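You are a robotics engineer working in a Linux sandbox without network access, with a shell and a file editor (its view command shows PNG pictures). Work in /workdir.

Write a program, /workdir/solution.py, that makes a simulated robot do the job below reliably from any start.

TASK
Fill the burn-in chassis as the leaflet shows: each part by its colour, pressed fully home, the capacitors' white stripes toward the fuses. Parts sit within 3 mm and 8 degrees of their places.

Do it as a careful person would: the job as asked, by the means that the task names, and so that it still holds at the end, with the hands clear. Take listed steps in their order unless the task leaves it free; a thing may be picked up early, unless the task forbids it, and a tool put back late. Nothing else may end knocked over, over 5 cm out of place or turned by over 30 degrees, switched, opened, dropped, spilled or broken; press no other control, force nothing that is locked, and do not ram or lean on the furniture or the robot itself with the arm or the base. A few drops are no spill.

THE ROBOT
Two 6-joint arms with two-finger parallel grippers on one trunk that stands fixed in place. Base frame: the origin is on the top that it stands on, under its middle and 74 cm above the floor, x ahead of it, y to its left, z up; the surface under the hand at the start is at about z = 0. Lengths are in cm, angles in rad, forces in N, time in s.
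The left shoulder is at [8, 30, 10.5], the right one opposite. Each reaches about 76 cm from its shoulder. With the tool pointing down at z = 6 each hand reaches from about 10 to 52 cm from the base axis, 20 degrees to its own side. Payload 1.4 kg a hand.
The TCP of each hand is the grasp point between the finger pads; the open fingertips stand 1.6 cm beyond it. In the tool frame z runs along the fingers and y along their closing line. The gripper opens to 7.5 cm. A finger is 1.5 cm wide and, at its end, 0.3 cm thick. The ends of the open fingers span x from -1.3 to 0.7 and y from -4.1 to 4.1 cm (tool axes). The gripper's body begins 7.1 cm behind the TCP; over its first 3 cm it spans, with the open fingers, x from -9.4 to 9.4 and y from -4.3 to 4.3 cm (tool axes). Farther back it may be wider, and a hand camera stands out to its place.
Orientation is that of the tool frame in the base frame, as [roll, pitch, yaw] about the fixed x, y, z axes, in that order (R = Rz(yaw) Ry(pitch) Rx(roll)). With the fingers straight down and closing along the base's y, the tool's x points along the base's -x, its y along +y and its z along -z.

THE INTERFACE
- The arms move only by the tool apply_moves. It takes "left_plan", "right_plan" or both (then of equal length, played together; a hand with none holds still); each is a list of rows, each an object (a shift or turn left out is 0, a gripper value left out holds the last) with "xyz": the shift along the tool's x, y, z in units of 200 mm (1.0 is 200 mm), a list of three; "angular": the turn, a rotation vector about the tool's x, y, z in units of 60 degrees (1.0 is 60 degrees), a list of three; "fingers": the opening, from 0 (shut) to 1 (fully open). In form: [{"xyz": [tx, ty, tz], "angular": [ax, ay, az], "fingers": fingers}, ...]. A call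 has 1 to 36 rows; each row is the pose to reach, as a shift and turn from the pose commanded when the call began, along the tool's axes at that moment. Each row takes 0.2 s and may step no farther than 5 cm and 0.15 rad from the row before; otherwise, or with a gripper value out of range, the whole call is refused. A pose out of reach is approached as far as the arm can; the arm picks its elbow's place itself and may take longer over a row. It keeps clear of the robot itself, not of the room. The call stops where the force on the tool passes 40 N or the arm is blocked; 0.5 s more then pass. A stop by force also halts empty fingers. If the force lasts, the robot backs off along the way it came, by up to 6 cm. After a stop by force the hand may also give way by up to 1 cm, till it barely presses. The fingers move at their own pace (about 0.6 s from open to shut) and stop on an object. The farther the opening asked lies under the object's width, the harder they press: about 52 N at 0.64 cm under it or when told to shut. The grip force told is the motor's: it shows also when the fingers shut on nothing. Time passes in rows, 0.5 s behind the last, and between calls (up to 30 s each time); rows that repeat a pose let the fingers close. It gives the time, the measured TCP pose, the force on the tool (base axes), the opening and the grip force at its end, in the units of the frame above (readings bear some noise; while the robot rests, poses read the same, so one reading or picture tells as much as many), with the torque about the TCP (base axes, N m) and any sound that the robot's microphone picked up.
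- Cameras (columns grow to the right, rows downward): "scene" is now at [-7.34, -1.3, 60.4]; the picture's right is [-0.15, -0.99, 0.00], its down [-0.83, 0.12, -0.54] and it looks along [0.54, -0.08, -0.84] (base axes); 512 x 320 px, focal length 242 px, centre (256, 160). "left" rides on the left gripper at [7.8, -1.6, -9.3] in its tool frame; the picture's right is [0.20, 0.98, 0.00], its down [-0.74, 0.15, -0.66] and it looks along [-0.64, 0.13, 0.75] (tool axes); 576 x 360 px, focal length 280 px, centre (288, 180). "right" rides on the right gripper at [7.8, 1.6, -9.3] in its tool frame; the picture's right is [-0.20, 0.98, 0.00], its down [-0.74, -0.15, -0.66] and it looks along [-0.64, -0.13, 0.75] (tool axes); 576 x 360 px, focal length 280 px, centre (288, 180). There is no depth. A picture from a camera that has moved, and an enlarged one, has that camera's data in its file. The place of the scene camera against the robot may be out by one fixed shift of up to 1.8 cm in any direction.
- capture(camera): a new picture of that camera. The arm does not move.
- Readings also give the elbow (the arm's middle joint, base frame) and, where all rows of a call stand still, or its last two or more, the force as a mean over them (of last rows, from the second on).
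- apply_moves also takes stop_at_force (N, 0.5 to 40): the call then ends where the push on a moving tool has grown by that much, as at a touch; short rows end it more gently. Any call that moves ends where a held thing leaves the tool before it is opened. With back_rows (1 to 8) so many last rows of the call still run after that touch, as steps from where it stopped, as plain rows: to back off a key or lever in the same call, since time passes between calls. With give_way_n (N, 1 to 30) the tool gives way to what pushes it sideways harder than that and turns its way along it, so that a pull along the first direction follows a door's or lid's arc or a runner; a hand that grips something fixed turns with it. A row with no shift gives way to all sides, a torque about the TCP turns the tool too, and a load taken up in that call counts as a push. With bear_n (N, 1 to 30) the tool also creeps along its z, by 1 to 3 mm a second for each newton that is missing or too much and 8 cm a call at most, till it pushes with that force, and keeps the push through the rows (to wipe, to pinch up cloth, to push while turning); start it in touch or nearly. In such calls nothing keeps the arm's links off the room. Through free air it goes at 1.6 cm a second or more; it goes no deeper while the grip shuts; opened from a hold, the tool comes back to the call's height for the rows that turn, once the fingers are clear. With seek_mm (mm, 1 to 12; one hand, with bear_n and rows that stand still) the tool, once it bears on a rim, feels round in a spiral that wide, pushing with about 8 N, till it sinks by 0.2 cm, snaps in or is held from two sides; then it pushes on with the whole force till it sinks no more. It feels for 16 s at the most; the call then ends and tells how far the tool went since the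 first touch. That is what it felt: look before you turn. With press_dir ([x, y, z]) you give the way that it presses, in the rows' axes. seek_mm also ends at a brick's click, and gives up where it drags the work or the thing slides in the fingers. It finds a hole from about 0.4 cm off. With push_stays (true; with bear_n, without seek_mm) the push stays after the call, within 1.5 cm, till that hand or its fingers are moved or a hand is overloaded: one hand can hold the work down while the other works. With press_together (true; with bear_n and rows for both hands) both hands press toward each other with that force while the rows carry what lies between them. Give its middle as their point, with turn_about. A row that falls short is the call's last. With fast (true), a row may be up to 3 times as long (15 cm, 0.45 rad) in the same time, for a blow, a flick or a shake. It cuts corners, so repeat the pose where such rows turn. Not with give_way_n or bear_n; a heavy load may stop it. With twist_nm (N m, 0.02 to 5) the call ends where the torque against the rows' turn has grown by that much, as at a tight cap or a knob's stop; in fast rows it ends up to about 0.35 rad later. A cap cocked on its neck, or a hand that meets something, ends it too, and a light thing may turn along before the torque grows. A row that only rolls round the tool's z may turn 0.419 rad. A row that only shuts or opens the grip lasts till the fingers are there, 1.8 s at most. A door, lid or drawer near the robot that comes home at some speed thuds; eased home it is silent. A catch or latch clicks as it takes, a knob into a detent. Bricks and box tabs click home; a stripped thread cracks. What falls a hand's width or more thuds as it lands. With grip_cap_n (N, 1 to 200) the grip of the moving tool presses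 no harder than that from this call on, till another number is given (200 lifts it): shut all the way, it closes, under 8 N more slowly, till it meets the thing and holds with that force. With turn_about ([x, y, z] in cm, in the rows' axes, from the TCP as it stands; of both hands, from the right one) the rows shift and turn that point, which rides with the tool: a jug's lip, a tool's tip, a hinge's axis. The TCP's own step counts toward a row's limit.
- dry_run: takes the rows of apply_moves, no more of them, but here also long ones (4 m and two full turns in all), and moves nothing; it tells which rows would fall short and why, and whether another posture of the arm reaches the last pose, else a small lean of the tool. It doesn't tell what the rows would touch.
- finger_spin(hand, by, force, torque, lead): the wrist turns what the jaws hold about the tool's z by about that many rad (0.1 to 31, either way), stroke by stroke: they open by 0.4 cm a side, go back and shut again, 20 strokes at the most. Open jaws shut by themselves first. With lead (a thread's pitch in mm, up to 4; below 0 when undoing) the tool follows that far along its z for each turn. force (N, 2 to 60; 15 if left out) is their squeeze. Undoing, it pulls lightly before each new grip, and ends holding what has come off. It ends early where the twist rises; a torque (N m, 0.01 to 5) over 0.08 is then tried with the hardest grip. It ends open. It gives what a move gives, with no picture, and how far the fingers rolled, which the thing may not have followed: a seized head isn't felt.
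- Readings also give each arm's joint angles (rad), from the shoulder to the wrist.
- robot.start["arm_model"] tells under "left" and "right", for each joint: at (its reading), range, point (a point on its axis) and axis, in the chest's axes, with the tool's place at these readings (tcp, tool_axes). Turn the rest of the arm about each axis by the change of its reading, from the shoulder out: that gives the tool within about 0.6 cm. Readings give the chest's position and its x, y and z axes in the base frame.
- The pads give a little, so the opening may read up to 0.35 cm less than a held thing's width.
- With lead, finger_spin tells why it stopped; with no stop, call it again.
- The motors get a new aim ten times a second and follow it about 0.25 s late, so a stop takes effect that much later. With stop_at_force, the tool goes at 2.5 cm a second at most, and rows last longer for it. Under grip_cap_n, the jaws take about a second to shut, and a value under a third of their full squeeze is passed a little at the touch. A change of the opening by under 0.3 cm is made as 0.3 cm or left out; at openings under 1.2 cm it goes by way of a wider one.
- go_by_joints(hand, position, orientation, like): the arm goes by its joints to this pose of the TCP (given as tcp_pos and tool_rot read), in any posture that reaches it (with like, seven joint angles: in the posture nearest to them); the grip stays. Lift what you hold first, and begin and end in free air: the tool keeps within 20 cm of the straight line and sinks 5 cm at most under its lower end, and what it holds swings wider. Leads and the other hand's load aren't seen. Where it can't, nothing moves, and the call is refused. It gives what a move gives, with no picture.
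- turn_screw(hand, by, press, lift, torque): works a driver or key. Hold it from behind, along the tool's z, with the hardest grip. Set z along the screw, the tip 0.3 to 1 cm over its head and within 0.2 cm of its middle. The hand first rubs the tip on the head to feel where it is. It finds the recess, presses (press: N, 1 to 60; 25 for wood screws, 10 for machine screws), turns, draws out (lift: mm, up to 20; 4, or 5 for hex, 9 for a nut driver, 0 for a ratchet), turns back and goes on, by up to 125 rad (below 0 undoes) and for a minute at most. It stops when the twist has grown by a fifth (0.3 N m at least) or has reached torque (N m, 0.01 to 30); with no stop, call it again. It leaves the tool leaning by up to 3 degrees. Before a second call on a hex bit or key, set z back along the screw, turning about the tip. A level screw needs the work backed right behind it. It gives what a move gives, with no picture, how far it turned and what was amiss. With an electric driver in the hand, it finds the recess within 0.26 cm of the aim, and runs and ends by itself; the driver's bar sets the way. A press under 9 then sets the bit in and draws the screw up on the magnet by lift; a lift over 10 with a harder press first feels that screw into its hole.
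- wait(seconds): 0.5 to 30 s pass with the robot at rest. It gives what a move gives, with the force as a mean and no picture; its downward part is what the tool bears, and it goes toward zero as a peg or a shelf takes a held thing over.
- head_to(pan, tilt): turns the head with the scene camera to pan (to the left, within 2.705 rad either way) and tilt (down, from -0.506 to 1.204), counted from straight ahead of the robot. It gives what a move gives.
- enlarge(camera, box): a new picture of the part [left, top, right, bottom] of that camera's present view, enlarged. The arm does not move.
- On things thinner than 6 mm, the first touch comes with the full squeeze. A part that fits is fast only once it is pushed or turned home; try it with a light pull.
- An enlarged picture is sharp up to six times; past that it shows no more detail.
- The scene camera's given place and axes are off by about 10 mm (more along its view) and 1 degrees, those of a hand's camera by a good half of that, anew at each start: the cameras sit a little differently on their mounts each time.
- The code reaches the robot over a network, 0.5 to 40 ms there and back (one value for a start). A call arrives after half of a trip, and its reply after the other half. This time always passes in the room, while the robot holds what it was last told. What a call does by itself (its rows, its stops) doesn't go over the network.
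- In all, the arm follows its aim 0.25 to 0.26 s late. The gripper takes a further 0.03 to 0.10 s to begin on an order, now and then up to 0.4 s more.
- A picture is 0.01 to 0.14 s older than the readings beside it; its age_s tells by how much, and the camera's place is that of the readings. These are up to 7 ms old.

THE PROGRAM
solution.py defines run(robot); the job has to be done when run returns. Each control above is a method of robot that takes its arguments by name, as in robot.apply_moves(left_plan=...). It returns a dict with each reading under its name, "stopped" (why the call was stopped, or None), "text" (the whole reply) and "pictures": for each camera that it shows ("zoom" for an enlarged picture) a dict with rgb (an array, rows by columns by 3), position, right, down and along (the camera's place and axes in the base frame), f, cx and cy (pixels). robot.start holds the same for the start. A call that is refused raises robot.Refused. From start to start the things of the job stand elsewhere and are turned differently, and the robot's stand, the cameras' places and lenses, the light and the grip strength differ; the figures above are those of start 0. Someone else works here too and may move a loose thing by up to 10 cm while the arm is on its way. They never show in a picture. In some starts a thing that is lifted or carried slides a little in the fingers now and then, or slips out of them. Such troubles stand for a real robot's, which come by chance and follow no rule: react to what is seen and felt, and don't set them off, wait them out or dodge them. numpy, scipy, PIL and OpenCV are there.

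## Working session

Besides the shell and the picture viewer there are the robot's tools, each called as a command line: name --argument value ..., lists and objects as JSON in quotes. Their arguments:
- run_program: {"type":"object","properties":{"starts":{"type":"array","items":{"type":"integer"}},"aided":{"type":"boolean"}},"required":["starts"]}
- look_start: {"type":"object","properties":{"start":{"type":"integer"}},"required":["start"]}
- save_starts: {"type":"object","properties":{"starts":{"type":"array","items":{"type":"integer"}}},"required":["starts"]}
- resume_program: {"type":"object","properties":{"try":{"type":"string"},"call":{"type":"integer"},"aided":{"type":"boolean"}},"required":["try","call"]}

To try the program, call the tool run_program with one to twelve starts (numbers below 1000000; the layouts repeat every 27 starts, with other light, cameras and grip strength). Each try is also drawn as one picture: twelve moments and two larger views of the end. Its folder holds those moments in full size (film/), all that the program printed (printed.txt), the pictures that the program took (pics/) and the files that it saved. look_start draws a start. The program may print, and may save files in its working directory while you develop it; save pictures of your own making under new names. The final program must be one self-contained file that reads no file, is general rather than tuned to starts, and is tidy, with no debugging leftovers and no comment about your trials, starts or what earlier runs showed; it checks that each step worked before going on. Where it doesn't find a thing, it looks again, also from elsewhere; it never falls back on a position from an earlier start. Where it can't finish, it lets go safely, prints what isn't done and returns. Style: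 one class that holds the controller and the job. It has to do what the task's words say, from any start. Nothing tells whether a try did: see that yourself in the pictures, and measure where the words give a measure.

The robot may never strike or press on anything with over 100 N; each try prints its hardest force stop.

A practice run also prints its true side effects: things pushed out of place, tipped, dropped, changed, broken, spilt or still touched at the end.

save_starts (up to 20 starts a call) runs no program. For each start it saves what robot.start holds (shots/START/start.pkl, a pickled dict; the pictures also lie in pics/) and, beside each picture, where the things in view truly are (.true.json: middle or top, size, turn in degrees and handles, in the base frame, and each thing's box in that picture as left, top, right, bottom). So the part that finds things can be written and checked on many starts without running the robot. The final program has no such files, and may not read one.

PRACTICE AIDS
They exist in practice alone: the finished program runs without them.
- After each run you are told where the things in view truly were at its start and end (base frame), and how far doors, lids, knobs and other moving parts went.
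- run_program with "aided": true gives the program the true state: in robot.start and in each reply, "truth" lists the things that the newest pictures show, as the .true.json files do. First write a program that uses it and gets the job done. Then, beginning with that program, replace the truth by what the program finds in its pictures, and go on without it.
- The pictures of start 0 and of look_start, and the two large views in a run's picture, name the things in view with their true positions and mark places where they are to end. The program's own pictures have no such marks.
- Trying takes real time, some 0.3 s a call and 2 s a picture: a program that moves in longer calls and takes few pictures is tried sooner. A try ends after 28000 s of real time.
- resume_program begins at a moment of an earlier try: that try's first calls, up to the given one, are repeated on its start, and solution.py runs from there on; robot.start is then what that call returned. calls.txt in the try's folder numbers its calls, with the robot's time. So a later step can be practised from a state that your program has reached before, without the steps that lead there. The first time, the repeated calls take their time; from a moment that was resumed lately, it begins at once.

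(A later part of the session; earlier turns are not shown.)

```bash
cd /workdir && cat src/55*.py src/60*.py
```

```text
    # ------------------------------------------------------------ cameras and calibration

    def camera(self, eye):
        return eye.pose if eye is self.head else self.tool(eye) @ eye.mount

    def look(self, eye, target=None, zoom=1.0):
        """A view from the head or a hand, enlarged around the target if there is one."""
        if target is None:
            return make_view(self.robot.capture(camera=eye.name)["pictures"][eye.name], self.camera(eye), eye.gains)
        size = np.array(eye.lens["rgb"].shape[1::-1])
        local = carry(invert(self.camera(eye)), [target])[0]
        pixel = (eye.lens["cx"], eye.lens["cy"]) + eye.lens["f"] * local[:2] / max(local[2], 1)
        corner = np.clip(pixel - size / zoom / 2, 0, size - size / zoom)
        reply = self.robot.enlarge(camera=eye.name, box=np.r_[corner, corner + size / zoom].tolist())
        return make_view(reply["pictures"]["zoom"], self.camera(eye), eye.gains)

    def arm_bodies(self):
        return [body for arm in self.arms for body in self.hand(arm) + self.limbs(arm)]

    def screens(self, eye):
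        """The robot's bodies that can hide things from this camera."""
        if eye is self.head:
            return self.arm_bodies()
        own = finger_bodies(eye.width) + (part_bodies(eye.held) if eye.held else [])
        other = self.other(eye)
        return [moved(body, self.tool(eye)) for body in own] + self.hand(other) + self.limbs(other)

    def sights(self, arm, target, near, far, room):
        """Angles at which the hand's camera looks at the target, with so much room around the arm."""
        back = unit(self.rng.normal(size=(900, 3)) * (0.5, 0.5, 0.2) + EZ)
        right = unit(np.cross(back, self.rng.normal(size=back.shape)))
        cameras = rigid(np.stack([right, np.cross(right, back), -back], -1),
                        target + back * self.rng.uniform(near, far, (len(back), 1)))
        angles, margins = self.solve(arm, cameras @ invert(arm.mount))
        angles = angles[margins > 0.1][:150]
        return angles[self.headroom(arm, angles, self.obstacles(arm)) > room] if len(angles) else angles

    def set_errors(self, errors):
        """Apply errors of the robot's stand and of each arm's joints, base and tool to the model."""
        errors = errors * ERROR_SIZES
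        for arm, (offsets, base, tip) in zip(self.arms, errors[6:].reshape(2, 3, 6)):
            arm.offsets, arm.tip = offsets, nudge(np.eye(4), tip)
            arm.base = nudge(np.eye(4), errors[:6]) @ self.stand @ nudge(np.eye(4), base)

    def learn(self, arm, camera):
        """Refit the model of the arms, given that this hand's camera is now at this pose."""
        def misses(errors):
            self.set_errors(errors)
            found = [errors]
            for arm in self.arms:
                if arm.sightings:
                    angles, poses = map(np.array, zip(*arm.sightings))
                    miss = gap(poses, self.tool(arm, angles)) / (0.06, 0.06, 0.06, 0.004, 0.004, 0.004)
                    found.append((miss / (1 + (miss / 3) ** 2) ** 0.25).ravel())
            return np.concatenate(found)

        arm.sightings = [(angles, pose) for angles, pose in arm.sightings if length(angles - arm.angles) > 0.1]
        arm.sightings.append((arm.angles, camera @ invert(arm.mount)))
        self.errors = least_squares(misses, self.errors, max_nfev=12).x
        self.set_errors(self.errors)

    def find_mount(self, arm):
        """Find where the camera sits on the hand, by the fingertips open and shut."""
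        for x, y in ((15, 17), (12, 12), (19, 22), (22, 12)):
            pose = rigid(about(EZ, arm.side) @ DOWN, (x, -y * arm.side, 11))
            self.travel(arm, inverse(arm.chain, pose)[0])
            views, widths = [], []
            for opening in (0, OPEN):
                self.play(arm, [arm.aim] * 6, opening)
                views.append(self.look(arm, carry(self.tool(arm), [APEX])[0], 2.2))
                widths.append(arm.width)
            mount = fit_mount(views, widths[1], arm.mount)
            if mount is not None:
                arm.mount = mount
                return
        raise RuntimeError(f"the {arm.name} camera does not show the fingertips")

    def calibrate(self, arm):
        """Look at the chassis from many postures, to learn where the arm truly is."""
        colours = []
        for _ in range(14):
            known = len(arm.sightings)
            if known == 7:
                arm.gains = BOARD_COLOUR / np.median(np.concatenate(colours), 0)
                return
            target = np.array([0, -3 * arm.side, PANEL_TOP]) + self.rng.normal(size=3) * (1.5, 2, 0)
            sights = self.sights(arm, target, 19, 34, 5.5 if known < 2 else 3.5)
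            if not len(sights):
                continue
            novelty = [length((sights - angles) * (2, 1.5, 1.5, 1, 1, 0.6)) for angles, _ in arm.sightings]
            merit = (np.min(novelty, 0) if known else 0) - 0.3 * length(sights - arm.angles)
            self.travel(arm, sights[np.argmax(merit)])
            view = mask_off(self.look(arm), self.screens(arm))
            fit = fit_chassis(view, self.rng, 2.0 if known < 2 else 0.8)
            if fit:
                view.pose = fit.camera
                self.learn(arm, fit.camera)
                colours.append(board_colours(mask_off(view, self.things() + self.screens(arm))))
        raise RuntimeError(f"the {arm.name} camera does not show the chassis")

    # ------------------------------------------------------------ finding things

    def turn_head(self, pan, tilt):
        """Turn the head; gives its view in the base frame."""
        self.read(self.robot.head_to(pan=float(pan), tilt=float(tilt)))
        picture = self.robot.capture(camera="scene")["pictures"]["scene"]
        self.head.pose = camera_pose(picture)
        return make_view(picture, self.head.pose, self.head.gains)

    def find_chassis(self):
        """Find the chassis, turn the head to it and set the world frame on it."""
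        for pan, tilt in product((-0.25, 0.35, -0.85), (0.95, 0.65)):
            for guess in chassis_guesses(self.turn_head(pan, tilt)):
                ahead = guess[:3, 3] - self.head.pose[:3, 3]
                whole = self.turn_head(np.arctan2(ahead[1], ahead[0]), np.arctan2(-ahead[2], length(ahead[:2])))
                view = self.look(self.head, guess[:3, 3] + PANEL_TOP * EZ, 3.5)
                ways = reframed(view, guess), reframed(view, guess @ HALF_TURN)
                fits = [fit for fit in (fit_chassis(way, self.rng, 1.0) for way in ways) if fit]
                if fits:
                    self.head.pose = whole.pose = max(fits, key=lambda fit: fit.matched).camera
                    self.chassis, self.stand = np.eye(4), invert(levelled(view.pose @ invert(self.head.pose)))
                    self.set_errors(self.errors)
                    self.meetings = self.stand @ rigid(Rotation.random(6000, random_state=self.rng).as_matrix(),
                                                       self.rng.uniform(*MEETING_ZONE, (6000, 3)))
                    colours = board_colours(mask_off(whole, self.things() + self.arm_bodies()))
                    self.head.gains = BOARD_COLOUR / np.median(colours, 0)
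                    return
        raise RuntimeError("the chassis was not found")

    def read_leaflet(self):
        """Find the leaflet and read from it which colour goes into each socket."""
        for y, zoom in product((-15, 5, -35, 25), (3, 2)):
            for _, sheet in leaflet_panels(self.look(self.head, (20, y, 6), zoom)):
                view = self.look(self.head, sheet[:3, 3] + np.mean(PANEL_LEVELS) * EZ, 6)
                for quad, sheet in leaflet_panels(view):
                    self.wanted = read_panel(view, quad) or {}
                    if self.wanted:
                        self.leaflet = [solid(carry(sheet, LEAFLET))]
                        return
        raise RuntimeError("the leaflet could not be read")

    def align(self, eye, view):
        """Set a view in its true place by the sockets, and note if the chassis has moved; False if they don't show."""
        masked = mask_off(view, self.fittings() + self.loose_bodies() + self.screens(eye))
        guesses = [(self.chassis, doubt) for doubt in (0.3, 0.8, 2.0)]
        if eye is self.head:
            guesses += [(guess if guess[0, 0] > 0 else guess @ HALF_TURN, 1.0) for guess in chassis_guesses(view)]
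        best = None
        for guess, doubt in guesses:
            fit = fit_chassis(reframed(masked, guess), self.rng, doubt)
            if fit and (best is None or fit.matched > 1.1 * best.matched):
                best = fit
            if best and best.share > 0.68:
                break
        if best is None:
            return False
        chassis = levelled(view.pose @ invert(best.camera))
        if length(gap(self.chassis, chassis) * (1, 1, 1, 12, 12, 12)) > 0.3:
            self.chassis = chassis
        view.pose = self.chassis @ best.camera
        return True

    def supports(self, place, without=None):
        """The bodies near a place on which a part could rest."""
        return [body for body in self.things(without) if distance([body], place[None], 6)[0] < 6]

    def belongs(self, part, socket):
        return (part.shape.name, part.colour) == (SOCKETS[socket][0], self.wanted[socket])

    def register(self, part):
        """Note a part that has been found: as placed if it stands in a socket that it belongs in."""
        for socket in SOCKETS:
            home = self.home(socket)
            raised = shift(np.clip(part.pose[2, 3] - home[2, 3], 0, KINDS[part.shape.name].pin) * EZ) @ home
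            if socket not in self.placed and self.belongs(part, socket) and apart(part.shape, part.pose, raised) < 0.6:
                self.placed[socket] = part
                return
        self.loose.append(part)

    def collect(self, eye, view):
        """Bring the list of loose parts up to date with a view."""
        screens = self.screens(eye)
        self.loose = [part for part in self.loose if still_there(mask_off(view, self.things(part) + screens), part)]
        tried = np.zeros((0, 3))
        while len(tried) < 20:
            spots = coloured_spots(view, self.fittings() + self.loose_bodies() + screens)
            spot = next((spot for spot in spots if (length(tried - spot.place) > 1).all()), None)
            if spot is None:
                break
            tried = np.r_[tried, [spot.place]]
            close = self.look(eye, spot.place, 6 if eye is self.head else 2.2)
            close = mask_off(close, self.things() + screens)
            part = recognise([close], spot.place, spot.colour, self.supports(spot.place), self.rng)
            if part:
                part.view, part.misses = close, 0
                self.register(part)

    def survey(self):
        """With the arms out of the way, look at the chassis and over the whole table with the head."""
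        for arm in self.arms:
            self.park(arm)
        view = self.look(self.head, self.chassis[:3, 3] + PANEL_TOP * EZ, 3.5)
        self.align(self.head, view)
        for socket, part in self.placed.items():
            part.pose = self.home(socket)
            if not still_there(mask_off(view, self.things(part) + self.arm_bodies()), part):
                self.done.discard(socket)
        for x, y in ((6, 0), (4, 27), (4, -27), (-18, 22), (-18, -22)):
            self.collect(self.head, self.look(self.head, (x, y, 0), 2))

    # ------------------------------------------------------------ planning

    def blindness(self, arm, tools):
        """The cost of having few sockets in the hand camera's picture at each of these poses."""
        local = carry(invert(tools @ arm.mount) @ self.chassis, SOCKET_SPOTS)
        field = 0.9 * np.array([arm.lens["cx"], arm.lens["cy"]]) / arm.lens["f"]
        return ramp((abs(local[..., :2]) < local[..., 2:] * field).all(-1).sum(-1), 6, 2) ** 2

    def seating_costs(self, arm, part, grips, socket):
        """How hard it is to seat the part with each of the grips."""
        shape, tools = part.shape, self.home(socket) @ invert(grips)
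        lift = shift((KINDS[shape.name].pin + HOVER + 0.3) * EZ)
        margins = np.minimum(self.solve(arm, tools)[1], self.solve(arm, lift @ tools)[1])
        lean = np.arccos(grips[:, 2, 2].clip(-1, 1))
        costs = np.full(len(grips), NEVER)
        fine = np.flatnonzero((margins > 0.02) & (lean < 0.85))
        if len(fine):
            grips, tools, bodies = grips[fine], tools[fine], self.things(part)
            room = finger_room(shape, grips, tools, bodies, opened=0.35)
            bulk = distance(bodies, carry(tools, bulk_points([arm.side]))).min(-1)
            tips = carry(invert(grips), [TIP * EZ, (TIP - 1) * EZ - 0.4 * EX])
            slant = np.arccos(np.sum(unit(grips[:, :3, 3] - arm.mount[:3, 3]) * grips[:, :3, 2], 1))
            costs[fine] = (ramp(slant, 0.7, 0.25) ** 2 + 0.6 * lean[fine] ** 2 + self.blindness(arm, lift @ tools)
                           + 0.8 * ramp(margins[fine], 0.15, 0.02) ** 2
                           + 0.8 * ramp(room, 0.6, 0.1) ** 2 + 0.5 * ramp(bulk, 2, 0.7)
                           + ramp(length(tips[..., :2].mean(1)), 0.4, 1.4) + grip_costs(shape, grips)
                           + NEVER * ((room < 0.1) | (bulk < 0.7) | (slant < 0.22)))
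        return costs

    def plan_press(self, arm, socket):
        """The best pose in which the shut fingertips stand on the part in the socket, and their lowest point."""
        part = self.placed[socket]
        yaw, lean = grid(spread(np.pi, 0.25), np.linspace(-0.6, 0.6, 9)).T
        spins = np.r_[[self.tool(arm)[:3, :3]], about(EZ, yaw) @ about(EY, lean) @ DOWN]
        points = np.outer(np.interp(spins[:, 2, 0], (-0.1, 0.1), FINGER[0, 2:0:-1]), EX) + TIP * EZ
        tools = rigid(spins, self.home(socket)[:3, 3] + part.shape.half[2] * EZ) @ shift(-points)
        raised = shift((KINDS[part.shape.name].pin + 0.4) * EZ) @ tools
        angles, margins = self.solve(arm, np.array([tools, raised]))
        room = self.headroom(arm, angles[0], self.things(part) + self.frame(arm), 0)
        costs = (3 * (1 + spins[:, 2, 2]) + 0.4 * length(angles[1] - arm.angles) + self.blindness(arm, raised)
                 + ramp(margins.min(0), 0.15, 0.02) ** 2 + ramp(room, 1.2, 0.3) ** 2
                 + 0.3 * part.misses * self.rng.random(len(tools)) + NEVER * ((margins.min(0) < 0.02) | (room < 0.3)))
        best = costs.argmin()
        return Record(cost=costs[best], arm=arm, tool=tools[best], point=points[best], raised=angles[1, best])

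    def meeting_merits(self, arm, grip, meetings):
        """How well the arm, with this grip, holds the part at each of the poses and backs off from it."""
        tools = meetings @ invert(grip)
        angles, margins = self.solve(arm, tools)
        fine = (margins > 0) & (carry(tools, OUTPOSTS)[..., 2].min(-1) > 7.5)
        merits = np.full(len(tools), -1, np.float32)
        if fine.any():
            backed = self.solve(arm, tools[fine] @ shift(-BACK_OFF * EZ))[1]
            merits[fine] = np.min([margins[fine], backed + 0.05, 1.45 - angles[fine, 2]], 0).clip(max=0.3)
        return merits

    def passing_costs(self, arm, shape, grips):
        """The cost of passing the part from this arm, at each of the grips, to each grip of the other."""
        table = self.passing_table(shape)
        room = hand_room(shape, grips, table.grips)
        reach = np.zeros(room.shape)
        for i, grip in enumerate(grips):
            merits = self.meeting_merits(arm, grip, self.meetings)
            clear, useful = np.flatnonzero(room[i] > 0.15), merits > 0.05
            both = np.minimum(table.merits[self.other(arm).name][clear][:, useful], merits[useful])
            reach[i, clear] = both.max(1, initial=0)
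        return (1 + 1.5 * ramp(room, 0.7, 0.15) ** 2 + 0.8 * ramp(reach, 0.3, 0.08) ** 2
                + 0.5 * grip_costs(shape, table.grips) + NEVER * (reach < 0.08))

    def passing_table(self, shape):
        """The grips for passing a kind of part, and what it costs to go from one to the next."""
        if shape.name not in self.tables:
            grips = passing_grips(shape)
            merits = {arm.name: np.array([self.meeting_merits(arm, grip, self.meetings) for grip in grips])
                      for arm in self.arms}
            table = self.tables[shape.name] = Record(grips=grips, merits=merits)
            table.costs = {arm.name: self.passing_costs(arm, shape, grips) for arm in self.arms}
        return self.tables[shape.name]

    def direct_costs(self, arm, part, grips, socket):
        return np.array([self.seating_costs(arm, part, grips @ twin, socket) for twin in twins(part.shape)])

    def indirect_costs(self, arm, part, grips, socket):
        """The cost of getting the part home by way of each grip of the other hand."""
        table = self.passing_table(part.shape)
        left = direct = {each.name: self.direct_costs(each, part, table.grips, socket).min(0) for each in self.arms}
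        for _ in range(2):
            onward = {each.name: (table.costs[each.name] + left[self.other(each).name]).min(1) for each in self.arms}
            left = {name: np.minimum(direct[name], onward[name]) for name in direct}
        return self.passing_costs(arm, part.shape, grips) + left[self.other(arm).name]

    def pick_options(self, arm, part):
        """The best ways for the arm to take hold of a loose part, with the slack of the open fingers."""
        shape, loose = part.shape, self.loose_bodies(part)
        walls = self.furniture() + self.fittings() + self.frame(arm)
        grips = pick_grips(shape)
        grips = grips[(part.pose @ invert(grips))[:, 2, 2] < -0.35]
        tools = part.pose @ invert(grips)
        angles, margins = self.solve(arm, np.array([tools, tools @ shift(-4.5 * EZ), shift(2 * EZ) @ tools]))
        keep = np.flatnonzero(margins.min(0) > 0.03)
        keep = keep[finger_room(shape, grips[keep], tools[keep], GROUND, 0.4) > -0.03]
        if not len(keep):
            return None
        grips, tools, angles, margins = grips[keep], tools[keep], angles[:, keep], margins.min(0)[keep]
        slacks, costs = np.array([0.3, 0.5, 0.8]), []
        for slack in slacks:
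            room = np.minimum(finger_room(shape, grips, tools, walls, slack), slack)
            crowd = finger_room(shape, grips, tools, loose, slack)
            costs.append(1.5 * ramp(room, 0.7, 0) ** 2 + 6 * np.maximum(-room, 0) + NEVER * (room < -0.3)
                         + 2 * ramp(crowd, 0.4, -0.6) ** 2)
        bulk = distance(GROUND + walls + loose, carry(tools, bulk_points([arm.side]))).min(-1)
        folded = np.minimum(own_room(arm.chain, angles[0]), own_room(arm.chain, angles[1]))
        slacks, costs = slacks[np.argmin(costs, 0)], np.min(costs, 0)
        costs += (grip_costs(shape, grips) + 0.6 * (1 + tools[:, 2, 2]) + 0.5 * ramp(margins, 0.15, 0.03) ** 2
                  + 0.6 * abs(tools[:, 2, 1]) + 0.5 * ramp(bulk, 2, 0.5) + NEVER * ((bulk < 0.5) | (folded < 0.5)))
        chosen = []
        for i in np.argsort(costs)[:np.sum(costs < NEVER)]:
            if len(chosen) < 36 and all(abs(gap(tools[i], tools[chosen])) @ (1, 1, 0.2, 3, 3, 3) > 0.6):
                chosen.append(i)
        return Record(grips=grips[chosen], slacks=slacks[chosen], costs=costs[chosen]) if chosen else None

    def plan_pick(self, arms, parts, socket, near=None):
        """The cheapest way to get one of the parts into the socket, starting near a pose if given."""
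        best = Record(cost=NEVER)
        for arm, part in product(arms, parts):
            options = self.pick_options(arm, part)
            if options is None:
                continue
            tools = part.pose @ invert(options.grips)
            costs = options.costs + 0.7 * part.misses + 0.1 * part.misses * self.rng.normal(size=len(tools))
            if near is not None:
                costs = costs + 0.4 * ramp(length(gap(near, tools)[:, 3:]), 0.1, 0.7)
            onward = self.direct_costs(arm, part, options.grips, socket).min(0)
            if costs.min() + 1 < min(best.cost, (costs + onward).min()):
                onward = np.minimum(onward, self.indirect_costs(arm, part, options.grips, socket).min(1))
            i = np.argmin(costs + onward)
            if costs[i] + onward[i] < best.cost:
                opening = grip_widths(part.shape, options.grips[i]) + 2 * options.slacks[i]
                best = Record(cost=costs[i] + onward[i], arm=arm, part=part, socket=socket, tool=tools[i],
                              grip=options.grips[i], opening=opening, onward=onward[i])
        return best if best.cost < NEVER else None

    def arms_apart(self, arm, angles, others):
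        """How far each arm's links stay from the other arm, at each pair of this arm's angles and the other's."""
        limbs, hands = [], []
        for each, q in ((arm, angles), (self.other(arm), others)):
            limbs.append(carry(each.base, limb_points(each.chain, q + each.offsets).reshape(len(q), -1, 3)))
            hands.append(carry(self.tool(each, q), OUTPOSTS))
        pairs = (limbs[0], limbs[1], 2 * LIMB), (limbs[0], hands[1], LIMB), (limbs[1], hands[0], LIMB)
        return np.min([length(a[:, None] - b[:, :, None]).min((1, 2)) - radius for a, b, radius in pairs], 0)

    def plan_meeting(self, giver, costs):
        """Where the hands meet for the cheapest pass: the giver's angles and the taker's grip."""
        taker, part = self.other(giver), giver.held
        table, bodies = self.passing_table(part.shape), self.things() + self.frame(giver)
        own = self.meeting_merits(giver, part.pose, self.meetings)

        def score(meetings):
            holding = self.solve(giver, meetings @ invert(part.pose))[0]
            room = [self.headroom(giver, holding, bodies, 4)]
            for back in (0, 7):
                taking = self.solve(taker, meetings @ invert(grip) @ shift(-back * EZ))[0]
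                room += [self.headroom(taker, taking, bodies, 4), self.arms_apart(giver, holding, taking) - 0.7]
            merits = np.min([self.meeting_merits(giver, part.pose, meetings), self.meeting_merits(taker, grip, meetings),
                             0.06 * (np.min(room, 0) - 1)], 0)
            return merits + (merits > 0.06) * (1 - 0.01 * meetings[:, 2, 3] - 0.02 * length(holding - giver.angles))

        for i in np.argsort(costs)[:min(np.sum(costs < NEVER), 12)]:
            grip, merits = table.grips[i], np.minimum(own, table.merits[taker.name][i])
            seeds = self.meetings[np.argsort(-merits)[:min(np.sum(merits > 0), 100)]]
            best = climb(score, seeds, np.repeat((3, 0.25), 3), 6, self.rng)[:1]
            if score(best)[0] > 0.06:
                return self.solve(giver, best[0] @ invert(part.pose))[0], grip
        raise RuntimeError("the hands cannot meet")
```

```bash
cd /workdir && cat src/70*.py src/90*.py dev/trace.py dev/harness.py dev/full.py dev/sm.py
```

```text
    # ------------------------------------------------------------ picking up and passing on

    def forget(self, part):
        self.loose = [other for other in self.loose if other is not part]

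    def locate(self, arm, part):
        """Bring the record of a loose part up to date by the hand's camera."""
        place = part.pose[:3, 3]
        view = mask_off(self.look(arm, place, 2), self.things(part) + self.screens(arm))
        found = recognise([view, part.view], place, part.colour, self.supports(place, part), self.rng, part.pose)
        if found is None or length(found.pose[:3, 3] - place) > (2 if found.shape is part.shape else 1):
            self.forget(part)
            raise RuntimeError("a part is no longer where it was")
        vars(part).update(vars(found))

    def stand_off(self, arm, tool, back):
        """The angles that keep the tool so far back from a pose, or as far as the arm can."""
        angles, margins = self.solve(arm, tool @ shift(np.linspace(-back, -3, 8)[:, None] * EZ))
        return angles[np.argmax(margins > 0.03)]

    def close_on(self, arm, part, tool):
        """Slide the open fingers over a part, from just in front of it, and shut them."""
        self.glide(arm, tool, 0.6)
        self.steer(arm, tool, GRASP_TOLERANCE, 1)
        miss = gap(np.eye(4), invert(tool) @ self.tool(arm))
        if (abs(miss[:3]) > 0.45).any():
            raise RuntimeError("the fingers did not get round the part")
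        grip = squared(part.shape, invert(self.tool(arm)) @ part.pose)
        self.set_fingers(arm, 0)
        if abs(arm.width + PAD_GIVE - grip_widths(part.shape, grip)) > 0.4:
            raise RuntimeError("the fingers did not close on the part")
        return Record(**{**vars(part), "pose": grip})

    def check_grip(self, arm):
        """Look whether the part is between the fingers, and how it sits there."""
        part = arm.held
        view = self.look(arm, (self.tool(arm) @ part.pose)[:3, 3], 1.8)
        view.pose = arm.mount
        fit = fit_held(mask_off(view, finger_bodies(arm.width)), part, arm.width, self.rng)
        if fit.shown < 0.2 or fit.share < 0.45:
            raise RuntimeError("the part is not seen in the fingers")
        part.pose = fit.pose

    def lift(self, arm, height):
        """Raise the held part straight up, pulling harder while it sticks."""
        goal = shift(height * EZ) @ self.tool(arm)
        self.glide(arm, goal, 0.5)
        for force in (8, 16, 24, 32):
            if goal[2, 3] - self.tool(arm)[2, 3] < height / 2:
                return
            self.press(arm, arm.held.pose[:3, 3], -force)
        raise RuntimeError("the part is stuck")

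    def pick(self, plan):
        """Look at the part from close by, take hold of it and lift it."""
        arm, part = plan.arm, plan.part
        kind = part.shape, part.colour
        self.park(self.other(arm))
        for _ in range(3):
            looked = plan.tool
            self.travel(arm, self.stand_off(arm, looked, entry(part.shape, plan.grip) + 3), plan.opening + 1)
            self.locate(arm, part)
            plan = self.plan_pick([arm], [part], plan.socket, looked)
            if plan is None or part.shape is not kind[0] or part.colour != kind[1]:
                raise RuntimeError("the part does not lie as it seemed to")
            if length(gap(looked, plan.tool) * (1, 1, 1, 4, 4, 4)) < 2.5:
                break
        else:
            raise RuntimeError("the part looks different from each side")
        self.set_fingers(arm, plan.opening)
        before = plan.tool @ shift(-(entry(part.shape, plan.grip) + 0.5) * EZ)
        self.glide(arm, before)
        self.steer(arm, before, GRASP_TOLERANCE)
        bodies = self.things(part) + self.screens(arm)
        if not still_there(mask_off(self.look(arm, part.pose[:3, 3], 1.6), bodies), part):
            self.forget(part)
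            raise RuntimeError("a part is no longer where it was")
        arm.held = self.close_on(arm, part, plan.tool)
        self.forget(part)
        self.lift(arm, 2.5)
        self.check_grip(arm)

    def find_offered(self, taker, pose):
        """The pose of the part in the other hand, by this hand's camera."""
        giver = self.other(taker)
        part, view = giver.held, self.look(taker, pose[:3, 3], 1.8)
        own = [moved(body, self.tool(taker)) for body in finger_bodies(taker.width)]
        for _ in range(2):
            hand = [moved(body, pose @ invert(part.pose)) for body in hand_bodies(giver.width, [giver.side])]
            fit = fit_offered(mask_off(view, own + hand), part, pose, self.rng)
            pose = fit.pose
        if fit.matched < 15 or fit.share < 0.3:
            raise RuntimeError("the part is not seen in the other hand")
        part.votes = part.votes + fit.votes
        return pose

    def hand_over(self, giver, costs):
        """Pass the part to the other hand, by the cheapest of its grips that can be had."""
        taker, shape = self.other(giver), giver.held.shape
        self.park(taker)
        holding, grip = self.plan_meeting(giver, costs)
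        self.travel(giver, holding)
        self.check_grip(giver)
        if hand_room(shape, giver.held.pose[None], grip[None])[0, 0] < 0.1:
            raise RuntimeError("the part has slid in the fingers")
        pose = self.tool(giver) @ giver.held.pose
        self.travel(taker, self.stand_off(taker, pose @ invert(grip), 7), grip_widths(shape, grip) + 1.0)
        for back in (2.0, 0.4):
            pose = self.find_offered(taker, pose)
            before = pose @ invert(grip) @ shift(-(entry(shape, grip) + back) * EZ)
            self.glide(taker, before)
        self.steer(taker, before, GRASP_TOLERANCE)
        offered = Record(**{**vars(giver.held), "pose": pose})
        taker.held, giver.held = self.close_on(taker, offered, pose @ invert(grip)), None
        self.release(giver, -self.tool(giver)[:3, 2] * BACK_OFF)
        self.check_grip(taker)
        self.park(giver)

    def release(self, arm, way):
        """Open the fingers a little and take them away."""
        arm.held = None
        self.relax(arm)
        self.set_fingers(arm, arm.width + 0.8)
        self.glide(arm, shift(way) @ self.tool(arm), 0.7)

    def put_down(self, arm):
        """Lay the held part down on a free place, as flat as the grip allows."""
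        part, bodies = arm.held, self.obstacles(arm)
        places = self.rng.uniform((-24, -30, 0), (12, 30, 0), (3000, 3))
        inward = -distance([solid(block(*BOARD.centre, BOARD.half, -9, 9))], places)
        places[:, 2] = BOARD_TOP * (inward > 0)
        places = places[(distance(bodies[len(GROUND):], places + EZ, 6) > 4) & (abs(inward) > 2.5)]
        spins = about(EZ, self.rng.uniform(-np.pi, np.pi, len(places))) @ turn(
            self.rng.normal(size=places.shape) * 0.5) @ DOWN
        points = np.concatenate([finger_points(arm.width)] + [body.points for body in part_bodies(part)])
        tools = rigid(spins, places + (0.1 - (spins[:, 2] @ points.T).min(1))[:, None] * EZ)
        angles, margins = self.solve(arm, np.array([shift(3 * EZ) @ tools, tools]))
        fine = np.flatnonzero(margins.min(0) > 0.05)
        fine = fine[self.headroom(arm, angles[0, fine], bodies, 4) > 2.8] if len(fine) else fine
        if not len(fine):
            raise RuntimeError("there is no free place for the part")
        middles = (tools[fine] @ part.pose)[:, :3, 3]
        best = fine[np.argmin(middles[:, 2] - places[fine, 2] + 0.03 * length(middles[:, :2]))]
        self.travel(arm, angles[0, best])
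        self.glide(arm, tools[best], 0.5)
        self.release(arm, 4 * EZ)

    # ------------------------------------------------------------ seating

    def sight_chassis(self, arm):
        """A view from a hand over the chassis, set in its true place by the sockets."""
        view = self.look(arm)
        if not self.align(arm, view):
            raise RuntimeError("the sockets are not seen")
        return view

    def sight_pins(self, arm, bias):
        """The true pose of the tool, and that of the pins' tips in its frame."""
        view, part = self.sight_chassis(arm), arm.held
        tool, view.pose = view.pose @ invert(arm.mount), arm.mount
        fit = refine_held(mask_off(view, finger_bodies(arm.width)), part, part.pose)
        if fit.share < 0.6 or apart(part.shape, fit.pose, part.pose) > 0.2:
            self.check_grip(arm)
        else:
            part.pose = fit.pose
        return tool, shift(bias) @ part.pose @ shift(part.shape.tips.mean(0))

    def sinking(self, arm, angles, tips, depth):
        """The step of the shoulder alone that takes the pins so far down."""
        rate = np.diff((self.tool(arm, angles + np.outer((0, 0.01), SHOULDER)) @ tips)[:, 2, 3]) / 0.01
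        return -depth / rate * SHOULDER

    def line_up(self, arm, socket, bias):
        """Hold the pins over their holes, so that lowering the arm from its shoulder takes them in."""
        shape = arm.held.shape
        for allowed in np.linspace(0.05, 0.12, 7):
            tool, tips = self.sight_pins(arm, bias)
            touch = self.home(socket) @ shift(shape.half[2] * EZ)
            drift = self.tool(arm) @ invert(tool)
            height = (tool @ tips)[2, 3] - SOCKET_TOP
            landing = invert(drift) @ self.tool(arm, arm.angles + self.sinking(arm, arm.angles, tips, height)) @ tips
            pins = shape.tips * (1, 1, 0)
            miss = length((carry(landing, pins) - carry(touch, pins))[:, :2]).max()
            if miss < allowed and height < HOVER + 0.5 and landing[2, 2] < -0.997:
                break
            angles, margin = self.solve(arm, drift @ touch @ invert(tips))
            if margin < -0.03:
                raise RuntimeError("the socket is out of reach with this grip")
            goal = self.tool(arm, angles - self.sinking(arm, angles, tips, HOVER)) @ tips
            step = self.best_step(arm, tips, goal, SEAT_TOLERANCE)
            if abs(step).max() < 0.002:
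                break
            self.drive(arm, np.linspace(arm.angles, arm.angles + step, 4)[1:])
            self.relax(arm)
        return tips, height

    def sink(self, arm, tips, depth, rows):
        """Lower the pins by so much, from the shoulder alone."""
        step = self.sinking(arm, arm.angles, tips, depth)
        self.drive(arm, np.linspace(arm.angles, arm.angles + step, rows + 1)[1:])

    def enter(self, arm, socket):
        """Get the pins into their holes."""
        bias = np.zeros(3)
        for _ in range(5):
            tips, height = self.line_up(arm, socket, bias)
            self.sink(arm, tips, height + 0.7, 8)
            self.press(arm, tips[:3, 3], ENTERING_FORCE)
            try:
                tool, tips = self.sight_pins(arm, bias)
                depth = SOCKET_TOP - (tool @ tips)[2, 3]
            except RuntimeError:
                tool, depth = self.tool(arm), 0.0
            if depth > 0.3:
                return
            low = self.tool(arm)[2, 3]
            self.sink(arm, tips, -HOVER, 3)
            self.relax(arm)
            if self.tool(arm)[2, 3] < low + HOVER / 3:
                return  # the holes hold the pins back
            # The pins stood on the socket, which tells how far they are from the camera.
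            sight = tips[:3, 3] - arm.mount[:3, 3]
            bias = (bias + sight * depth / (tool[2, :3] @ sight)).clip(-0.25, 0.25)
        raise RuntimeError("the pins do not find their holes")

    def seat(self, arm, socket):
        """Push the held part into the socket and let go of it."""
        part, kind = arm.held, KINDS[arm.held.shape.name]
        self.park(self.other(arm))
        for height in (2.0, 0.4):
            costs = self.direct_costs(arm, part, part.pose[None], socket)[:, 0]
            if costs.min() >= NEVER:
                raise RuntimeError("the part cannot be seated with this grip")
            part.pose = part.pose @ twins(part.shape)[costs.argmin()]
            tool = shift((kind.pin + HOVER + height) * EZ) @ self.home(socket) @ invert(part.pose)
            self.travel(arm, self.solve(arm, tool)[0])
            if height > 1:
                self.sight_chassis(arm)
                self.check_grip(arm)
        self.relax(arm)
        self.enter(arm, socket)
        self.press(arm, carry(part.pose, part.shape.tips).mean(0), *SEATING_FORCES)
        part.misses, self.placed[socket] = 0, part
        lowest = carry(self.tool(arm), finger_points(arm.width))[:, 2].min()
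        self.release(arm, (SOCKET_TOP + 2 * kind.half[2] + kind.pin + 0.4 - lowest) * EZ)

    def inspect(self, arm, socket):
        """How far the part in the socket stands above its place, and the hand's true pose."""
        view, part = self.sight_chassis(arm), self.placed[socket]
        tool = view.pose @ invert(arm.mount)
        view = mask_off(view, self.fittings(part) + [moved(body, tool) for body in finger_bodies(arm.width)])
        height = seated_height(view, part, self.home(socket))
        if height == FAR:
            del self.placed[socket]
            raise RuntimeError("the part does not stand in its socket")
        part.view, part.pose = view, shift(height * EZ) @ self.home(socket)
        return height, tool

    def press_home(self, socket):
        """Press the part in the socket home with the shut fingertips, and look whether it is."""
        part = self.placed[socket]
        plan = min((self.plan_press(arm, socket) for arm in self.arms), key=lambda plan: plan.cost)
        arm, part.misses = plan.arm, part.misses + 1
        if plan.cost >= NEVER:
            raise RuntimeError("no hand can press on the part")
        self.park(self.other(arm))
        grip = invert(plan.tool) @ self.home(socket)
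        self.travel(arm, plan.raised, 0)
        height, tool = self.inspect(arm, socket)
        for allowed in (0.18, 0.25):
            goal = self.tool(arm) @ invert(tool) @ self.home(socket) @ invert(grip)
            over = shift((height + 0.4) * EZ) @ goal
            self.glide(arm, over, 0.5)
            self.steer(arm, over, GRASP_TOLERANCE)
            self.glide(arm, shift(-0.2 * EZ) @ goal, 0.25)
            self.press(arm, plan.point, *PRESSING_FORCES)
            self.glide(arm, shift(1.5 * EZ) @ goal, 0.5)
            height, tool = self.inspect(arm, socket)
            if height < allowed:
                return self.done.add(socket)
        if part.misses > 1:
            self.loose.append(self.placed.pop(socket))
        raise RuntimeError("the part does not go home")

    # ------------------------------------------------------------ the job

    def deliver(self, arm, socket):
        """Pass the held part from hand to hand until it can be seated, and seat it."""
        for _ in range(5):
            part, grip = arm.held, arm.held.pose[None]
            onward = self.indirect_costs(arm, part, grip, socket)[0]
            if self.direct_costs(arm, part, grip, socket).min() < min(onward.min(), NEVER):
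                return self.seat(arm, socket)
            self.hand_over(arm, onward)
            arm = self.other(arm)
        raise RuntimeError("no grip was found that seats the part")

    def on_chassis(self, part):
        return (abs((invert(self.chassis) @ part.pose)[:2, 3]) < CHASSIS_HALF).all()

    def search(self, socket):
        """Plan how to fetch a part for the socket; where that fails, look again, from ever more places."""
        stops = [None, None] + [part.pose[:3, 3] for part in self.loose if part.colour == self.wanted[socket]]
        for i, place in enumerate(stops + list(TOUR)):
            if i == 1:
                self.survey()
            if place is not None:
                self.look_closer(place)
            if socket in self.placed:
                return None
            spares = [part for part in self.loose if self.belongs(part, socket)]
            strays = [part for part in spares if self.on_chassis(part) and part.misses < 3]
            plan = self.plan_pick(self.arms, strays, socket) or self.plan_pick(self.arms, spares, socket)
            if plan:
                return plan
        return None

    def look_closer(self, place):
        """Look at a place on the table with a hand's camera."""
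        for arm in sorted(self.arms, key=lambda arm: arm.side * place[1]):
            self.park(self.other(arm))
            sights = self.sights(arm, place, 18, 28, 3.5)
            if len(sights):
                self.travel(arm, sights[np.argmin(length(sights - arm.angles))])
                self.loose = [part for part in self.loose if length(part.pose[:3, 3] - place) > 1]
                return self.collect(arm, self.look(arm))

    def back_off(self, arm):
        """Get a hand into free air: parked if it is empty, else where its camera sees the part well."""
        if arm.width < 0.6:
            arm.held = None
        elif arm.held is None and arm.opening < 0.5:
            self.set_fingers(arm, arm.width + 0.8)
        cramped = self.headroom(arm, arm.angles[None], self.obstacles(arm), arm.width)[0] < 1.5
        if arm.held is None:
            if cramped:
                self.glide(arm, self.tool(arm) @ shift(-3.5 * EZ), 0.5)
            return self.park(arm)
        if cramped:
            self.lift(arm, 2.5)
        sights = self.sights(arm, np.array([-12, -10 * arm.side, 0]), 22, 30, 3)
        if len(sights):
            self.travel(arm, sights[np.argmin(length(sights - arm.angles))])

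    def attempt(self, step, *arguments):
        """Take a step; gives whether it went without a setback."""
        try:
            step(*arguments)
        except (RuntimeError, self.robot.Refused) as setback:
            print("Setback:", setback)
            return False
        return True

    def holder(self):
        return next((arm for arm in self.arms if arm.held), None)

    def recover(self):
        """After a setback, free both hands, and look round unless the part is still held."""
        for arm in sorted(self.arms, key=lambda arm: arm.held is not None):
            self.attempt(self.back_off, arm)
        if self.holder() is None:
            self.attempt(self.survey)

    def advance(self, socket):
        """Do what comes next for the socket: fetch a part, bring the one that is held, or press it home."""
        if self.holder():
            self.check_grip(self.holder())
            self.deliver(self.holder(), socket)
        elif socket not in self.placed:
            plan = self.search(socket)
            if plan:
                plan.part.misses += 1
                self.pick(plan)
                self.deliver(plan.arm, socket)
            elif socket not in self.placed:
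                self.setbacks[socket] += 3
                raise RuntimeError(f"no part for {socket} is found within reach")
        self.press_home(socket)

    def next_socket(self):
        """The socket to work on: one of the first step that is not done, or None."""
        left = [socket for socket in SOCKETS if socket not in self.done and self.setbacks[socket] < PATIENCE]
        return min(left, default=None, key=lambda socket: (
            list(KINDS).index(SOCKETS[socket][0]), socket not in self.placed, self.setbacks[socket] // 4))

    def fill(self):
        """Fill the sockets in the order of the leaflet's steps."""
        while (socket := self.next_socket()) is not None:
            for _ in range(4):
                if self.attempt(self.advance, socket):
                    break
                self.setbacks[socket] += 1
                self.recover()
                if self.holder() is None:
                    break
            if self.holder():
                self.attempt(self.put_down, self.holder())
                self.recover()
            if self.holder():
                return

    def prepare(self):
        """Find the chassis, the leaflet and the parts, and learn where the hands truly are."""
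        for arm in self.arms:
            self.anchor(arm)
        for arm in self.arms:
            self.park(arm)
        self.find_chassis()
        self.read_leaflet()
        self.survey()
        for arm in self.arms:
            self.find_mount(arm)
            self.calibrate(arm)
            self.park(arm)

    def work(self):
        """Do the job, look it over, and leave with the hands empty and clear."""
        if self.attempt(self.prepare):
            self.fill()
            self.attempt(self.survey)
            self.fill()
        for arm in self.arms:
            if arm.held:
                self.attempt(self.put_down, arm)
            self.attempt(self.park, arm)
        missing = [socket for socket in SOCKETS if socket not in self.done]
        print("Not done: " + ", ".join(missing) if missing else "All parts are home.")


def run(robot):
    ChassisFiller(robot).work()


# ---- dev tracing of the whole job
def gd(g): return 'lean%4.0f roll%4.0f at %s'%(np.degrees(np.arctan2(g[0,2],g[2,2])),np.degrees(np.arctan2(g[1,0],g[1,1])),g[:3,3])
def truth_of(part,pose,j):
    if not SPY.truth: return ''
    org=j.__dict__.get('_org')
    c=[t for t in SPY.truth if part.colour in t['name'] and part.shape.name in t['name']]
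    if not c or org is None: return ''
    k=KINDS[part.shape.name]; mid=carry(pose,[[0,0,k.pin/2]])[0]+org
    P=np.array([t['centre'] for t in c],float); return 'err %s'%(mid-P[length(P-mid).argmin()])
def trace(j,keep=False):
    C=ChassisFiller; G=globals()
    def wrap(name,pre=None,post=None):
        f=getattr(C,name)
        def g(self,*a,**k):
            if pre: pre(*a,**k)
            r=f(self,*a,**k)
            if post: post(r,*a,**k)
            return r
        setattr(C,name,g)
    def wrapf(name,post):
        f=G[name]
        def g(*a,**k):
            r=f(*a,**k); post(r,*a,**k); return r
        G[name]=g
    def record(name):
        f=G[name]
        def g(*a,**k):
            args=pack([x for x in a if not isinstance(x,np.random.Generator)]); r=f(*a,**k)
            out=r.pose if hasattr(r,'pose') else r
            note(name,args=args,out=out,truth=SPY.truth,org=j.__dict__.get('_org'),tools=[j.tool(x) for x in j.arms],widths=[x.width for x in j.arms]); return r
        G[name]=g
    for name in ('fit_held','fit_offered','recognise','seated_height'): record(name)
    def org():
        c=invert(j.stand)[:2,3]; cand=np.array([(37.5,-6),(37.5,-11),(37.5,-16),(32.5,-21),(32.5,-11),(32.5,-16),(32.5,-6),(37.5,-21)]); j._org=np.r_[cand[length(cand-c).argmin()],0]
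    wrap('find_chassis',post=lambda r:org())
    wrap('prepare',post=lambda r:say('prepared',[(p.colour[:3],p.shape.name[:3],'%.2f'%(p.merit/p.shape.area)) for p in j.loose]))
    wrap('survey',post=lambda r:say('survey',len(j.loose)))
    wrap('look_closer',pre=lambda p:say('look_closer',p))
    def ck(tag):
        j._c=j.__dict__.get('_c',0)+1; dump(j,f's{SPY.n}.pkl'); return tag
    wrap('pick',pre=lambda p:say(ck('PICK'),p.socket,p.arm.name,p.part.colour,p.part.pose[:3,3],'cost %.2f onward %.2f'%(p.cost,p.onward),gd(p.grip),'tilt %.0f open %.1f'%(np.degrees(np.arccos(-p.tool[2,2])),p.opening)))
    wrap('locate',post=lambda r,arm,p:say('  located',p.colour,p.shape.name,p.pose[:3,3],p.pose[:3,2],'m %.2f'%(p.merit/p.shape.area),truth_of(p,p.pose,j)))
    wrap('close_on',post=lambda r,arm,p,tool:say('  closed',arm.name,'w %.2f'%arm.width,gd(r.pose),'miss',gap(np.eye(4),invert(tool)@j.tool(arm))[:3]))
    wrapf('fit_held',lambda r,view,p,w,rng:say('  held',gd(r.pose),'score %.2f share %.2f shown %.2f moved %.2f'%(r.score,r.share,r.shown,apart(p.shape,r.pose,p.pose))))
    wrap('check_grip',post=lambda r,arm:(lambda t:t and say('      ',t))(truth_of(arm.held,j.tool(arm)@arm.held.pose,j)))
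    wrap('hand_over',pre=lambda g,c:say(ck('PASS'),g.name,'cost %.2f'%c.min()))
    wrap('plan_meeting',post=lambda r,g,c:say('  meeting',r[0],gd(r[1]),'room %.2f'%hand_room(g.held.shape,g.held.pose[None],r[1][None])[0,0]))
    wrap('find_offered',post=lambda r,t,p:say('  offered',gap(p,r)*[1,1,1,57,57,57]))
    wrap('seat',pre=lambda arm,s:say(ck('SEAT'),s,arm.name,gd(arm.held.pose)))
    def pins(r,arm,bias):
        P=r[0]@r[1]; s=min(SOCKETS,key=lambda s:length(P[:2,3]-j.home(s)[:2,3])); T=j.home(s)@shift(arm.held.shape.half[2]*EZ)
        say('    pins',gap(T,P)*[10,10,10,57,57,57],'grip',arm.held.pose[:3,3],truth_of(arm.held,r[0]@shift(bias)@arm.held.pose,j))
    wrap('sight_pins',post=pins)
    wrap('press',pre=lambda arm,p,*f:say('  press',f))
    wrap('relax',pre=lambda arm:abs(arm.force[2])>9 and say('      F',arm.force))
    wrap('press_home',pre=lambda s:say(ck('PRESS'),s),post=lambda r,s:say('DONE',s,truth_of(j.placed[s],j.home(s),j)))
    def insp(r,arm,s):
        p=j.placed[s]; say('  proud %.2f'%r[0],arm.name,'tilt %.0f'%np.degrees(np.arccos(-r[1][2,2])),'drift',gap(r[1],j.tool(arm))[:3],truth_of(p,j.home(s),j))
    wrap('inspect',post=insp)
    wrap('put_down',pre=lambda arm:say(ck('PUT'),arm.name))
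    wrap('recover',pre=lambda:ck('REC'))
    A=C.align; FC=G['fit_chassis']; L=[]
    def fc(view,rng,doubt):
        r=FC(view,rng,doubt); L.append((doubt,)+((int(r.matched),round(float(r.share),2)) if r else ())); return r
    G['fit_chassis']=fc
    def align(self,eye,view):
        L.clear(); c=self.chassis; p=view.pose; r=A(self,eye,view)
        if len(L)>1 or c is not self.chassis or not r: say('    align',eye.name,L,gap(np.eye(4),self.chassis)[[0,1,5]]*[1,1,57],[(t['centre'],t['yaw']) for t in SPY.truth or [] if 'chassis' in t['name']])
        note('align',view=view,prior=p,chassis=c,after=self.chassis,fits=list(L),eye=eye.name,truth=SPY.truth,org=j.__dict__.get('_org')); return r
    C.align=align
    G['print']=lambda *a:say('**',*a)


# ---- dev harness
import time,traceback,sys,os,copy,builtins
np.set_printoptions(suppress=True,linewidth=220,precision=2)
OUT=open('out.txt','w'); VIS=open('vis.pkl','wb')
class Halt(BaseException): pass
class Spy:
    def __init__(s,r): s._r=r; s.start=r.start; s.Refused=r.Refused; s.n=0; s.limit=10**6; s.last=r.start; s.t=r.start.get('time_s',0); s.truth=r.start.get('truth')
    def __getattr__(s,k):
        f=getattr(s._r,k)
        def g(**kw):
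            if s.n>=s.limit: raise Halt()
            r=f(**kw); s.n+=1; s.last=r; s.t=r.get('time_s',s.t); s.truth=r.get('truth') or s.truth
            if r.get('stopped') or 'reach' in r['text'] or 'would' in r['text'] or 'sound' in r['text']: say('  !!',k,r.get('stopped'),[l[:150] for l in r['text'].split('\n') if 'row' in l and not r.get('stopped') or 'sound' in l])
            return r
        return g
SPY=None
def say(*a): builtins.print(f'[{SPY.n:4d} {SPY.t:6.1f}]',*a,file=OUT,flush=True)
def make_view(picture,pose,gains):
    v=_make_view(picture,pose,gains); v.n=SPY.n; v.gains=gains; return v
def make(robot,state=None,runs=()):
    global SPY
    SPY=Spy(robot)
    if state is None: return ChassisFiller(SPY)
    j=restore(state,SPY,runs); SPY.n=j.__dict__.pop('_n'); return j
def dump(j,name): open(name,'wb').write(pack({k:v for k,v in j.__dict__.items() if k!='robot'}|{'_n':SPY.n,'tables':{}}))
def note(kind,**k): pickle.dump((kind,SPY.n,pack(k)),VIS); VIS.flush()
def guard(j,f):
    try: f()
    except Halt: say('HALT')
    except Exception: say(traceback.format_exc()[-1200:])
    say('cpu %.0f'%time.process_time()); dump(j,'end.pkl')
def run(robot):
    j=make(robot); trace(j); SPY.limit=LIMIT
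    guard(j,j.work)
LIMIT=1300
# summary of traced runs: python3 dev/sm.py 031 [-v]
import sys,glob,re,collections
for d in sorted(glob.glob(f'/workdir/runs/{sys.argv[1]}*'),key=lambda d:int(d.split('start')[1])):
    L=open(d+'/out.txt').read().split('\n'); c=collections.Counter(w for l in L for w in ('PICK','PASS','SEAT','PRESS','DONE','PUT','look_closer') if '] '+w in l)
    print('==',d.split('/')[-1],dict(c),L[-2][:40])
    for l in L:
        n=l[1:5].strip(); t=' '.join(l[14:].split())
        m=re.search(r'DONE \w+ err \[(.*)\]',l)
        if '**' in l or '!!' in l or 'HALT' in l or not l.startswith('[') and l or (m and max(abs(float(x)) for x in m.group(1).split()[2:])>.11): print('  ',n,t.replace('** Setback: ','').replace('apply_moves ','')[:110])
```

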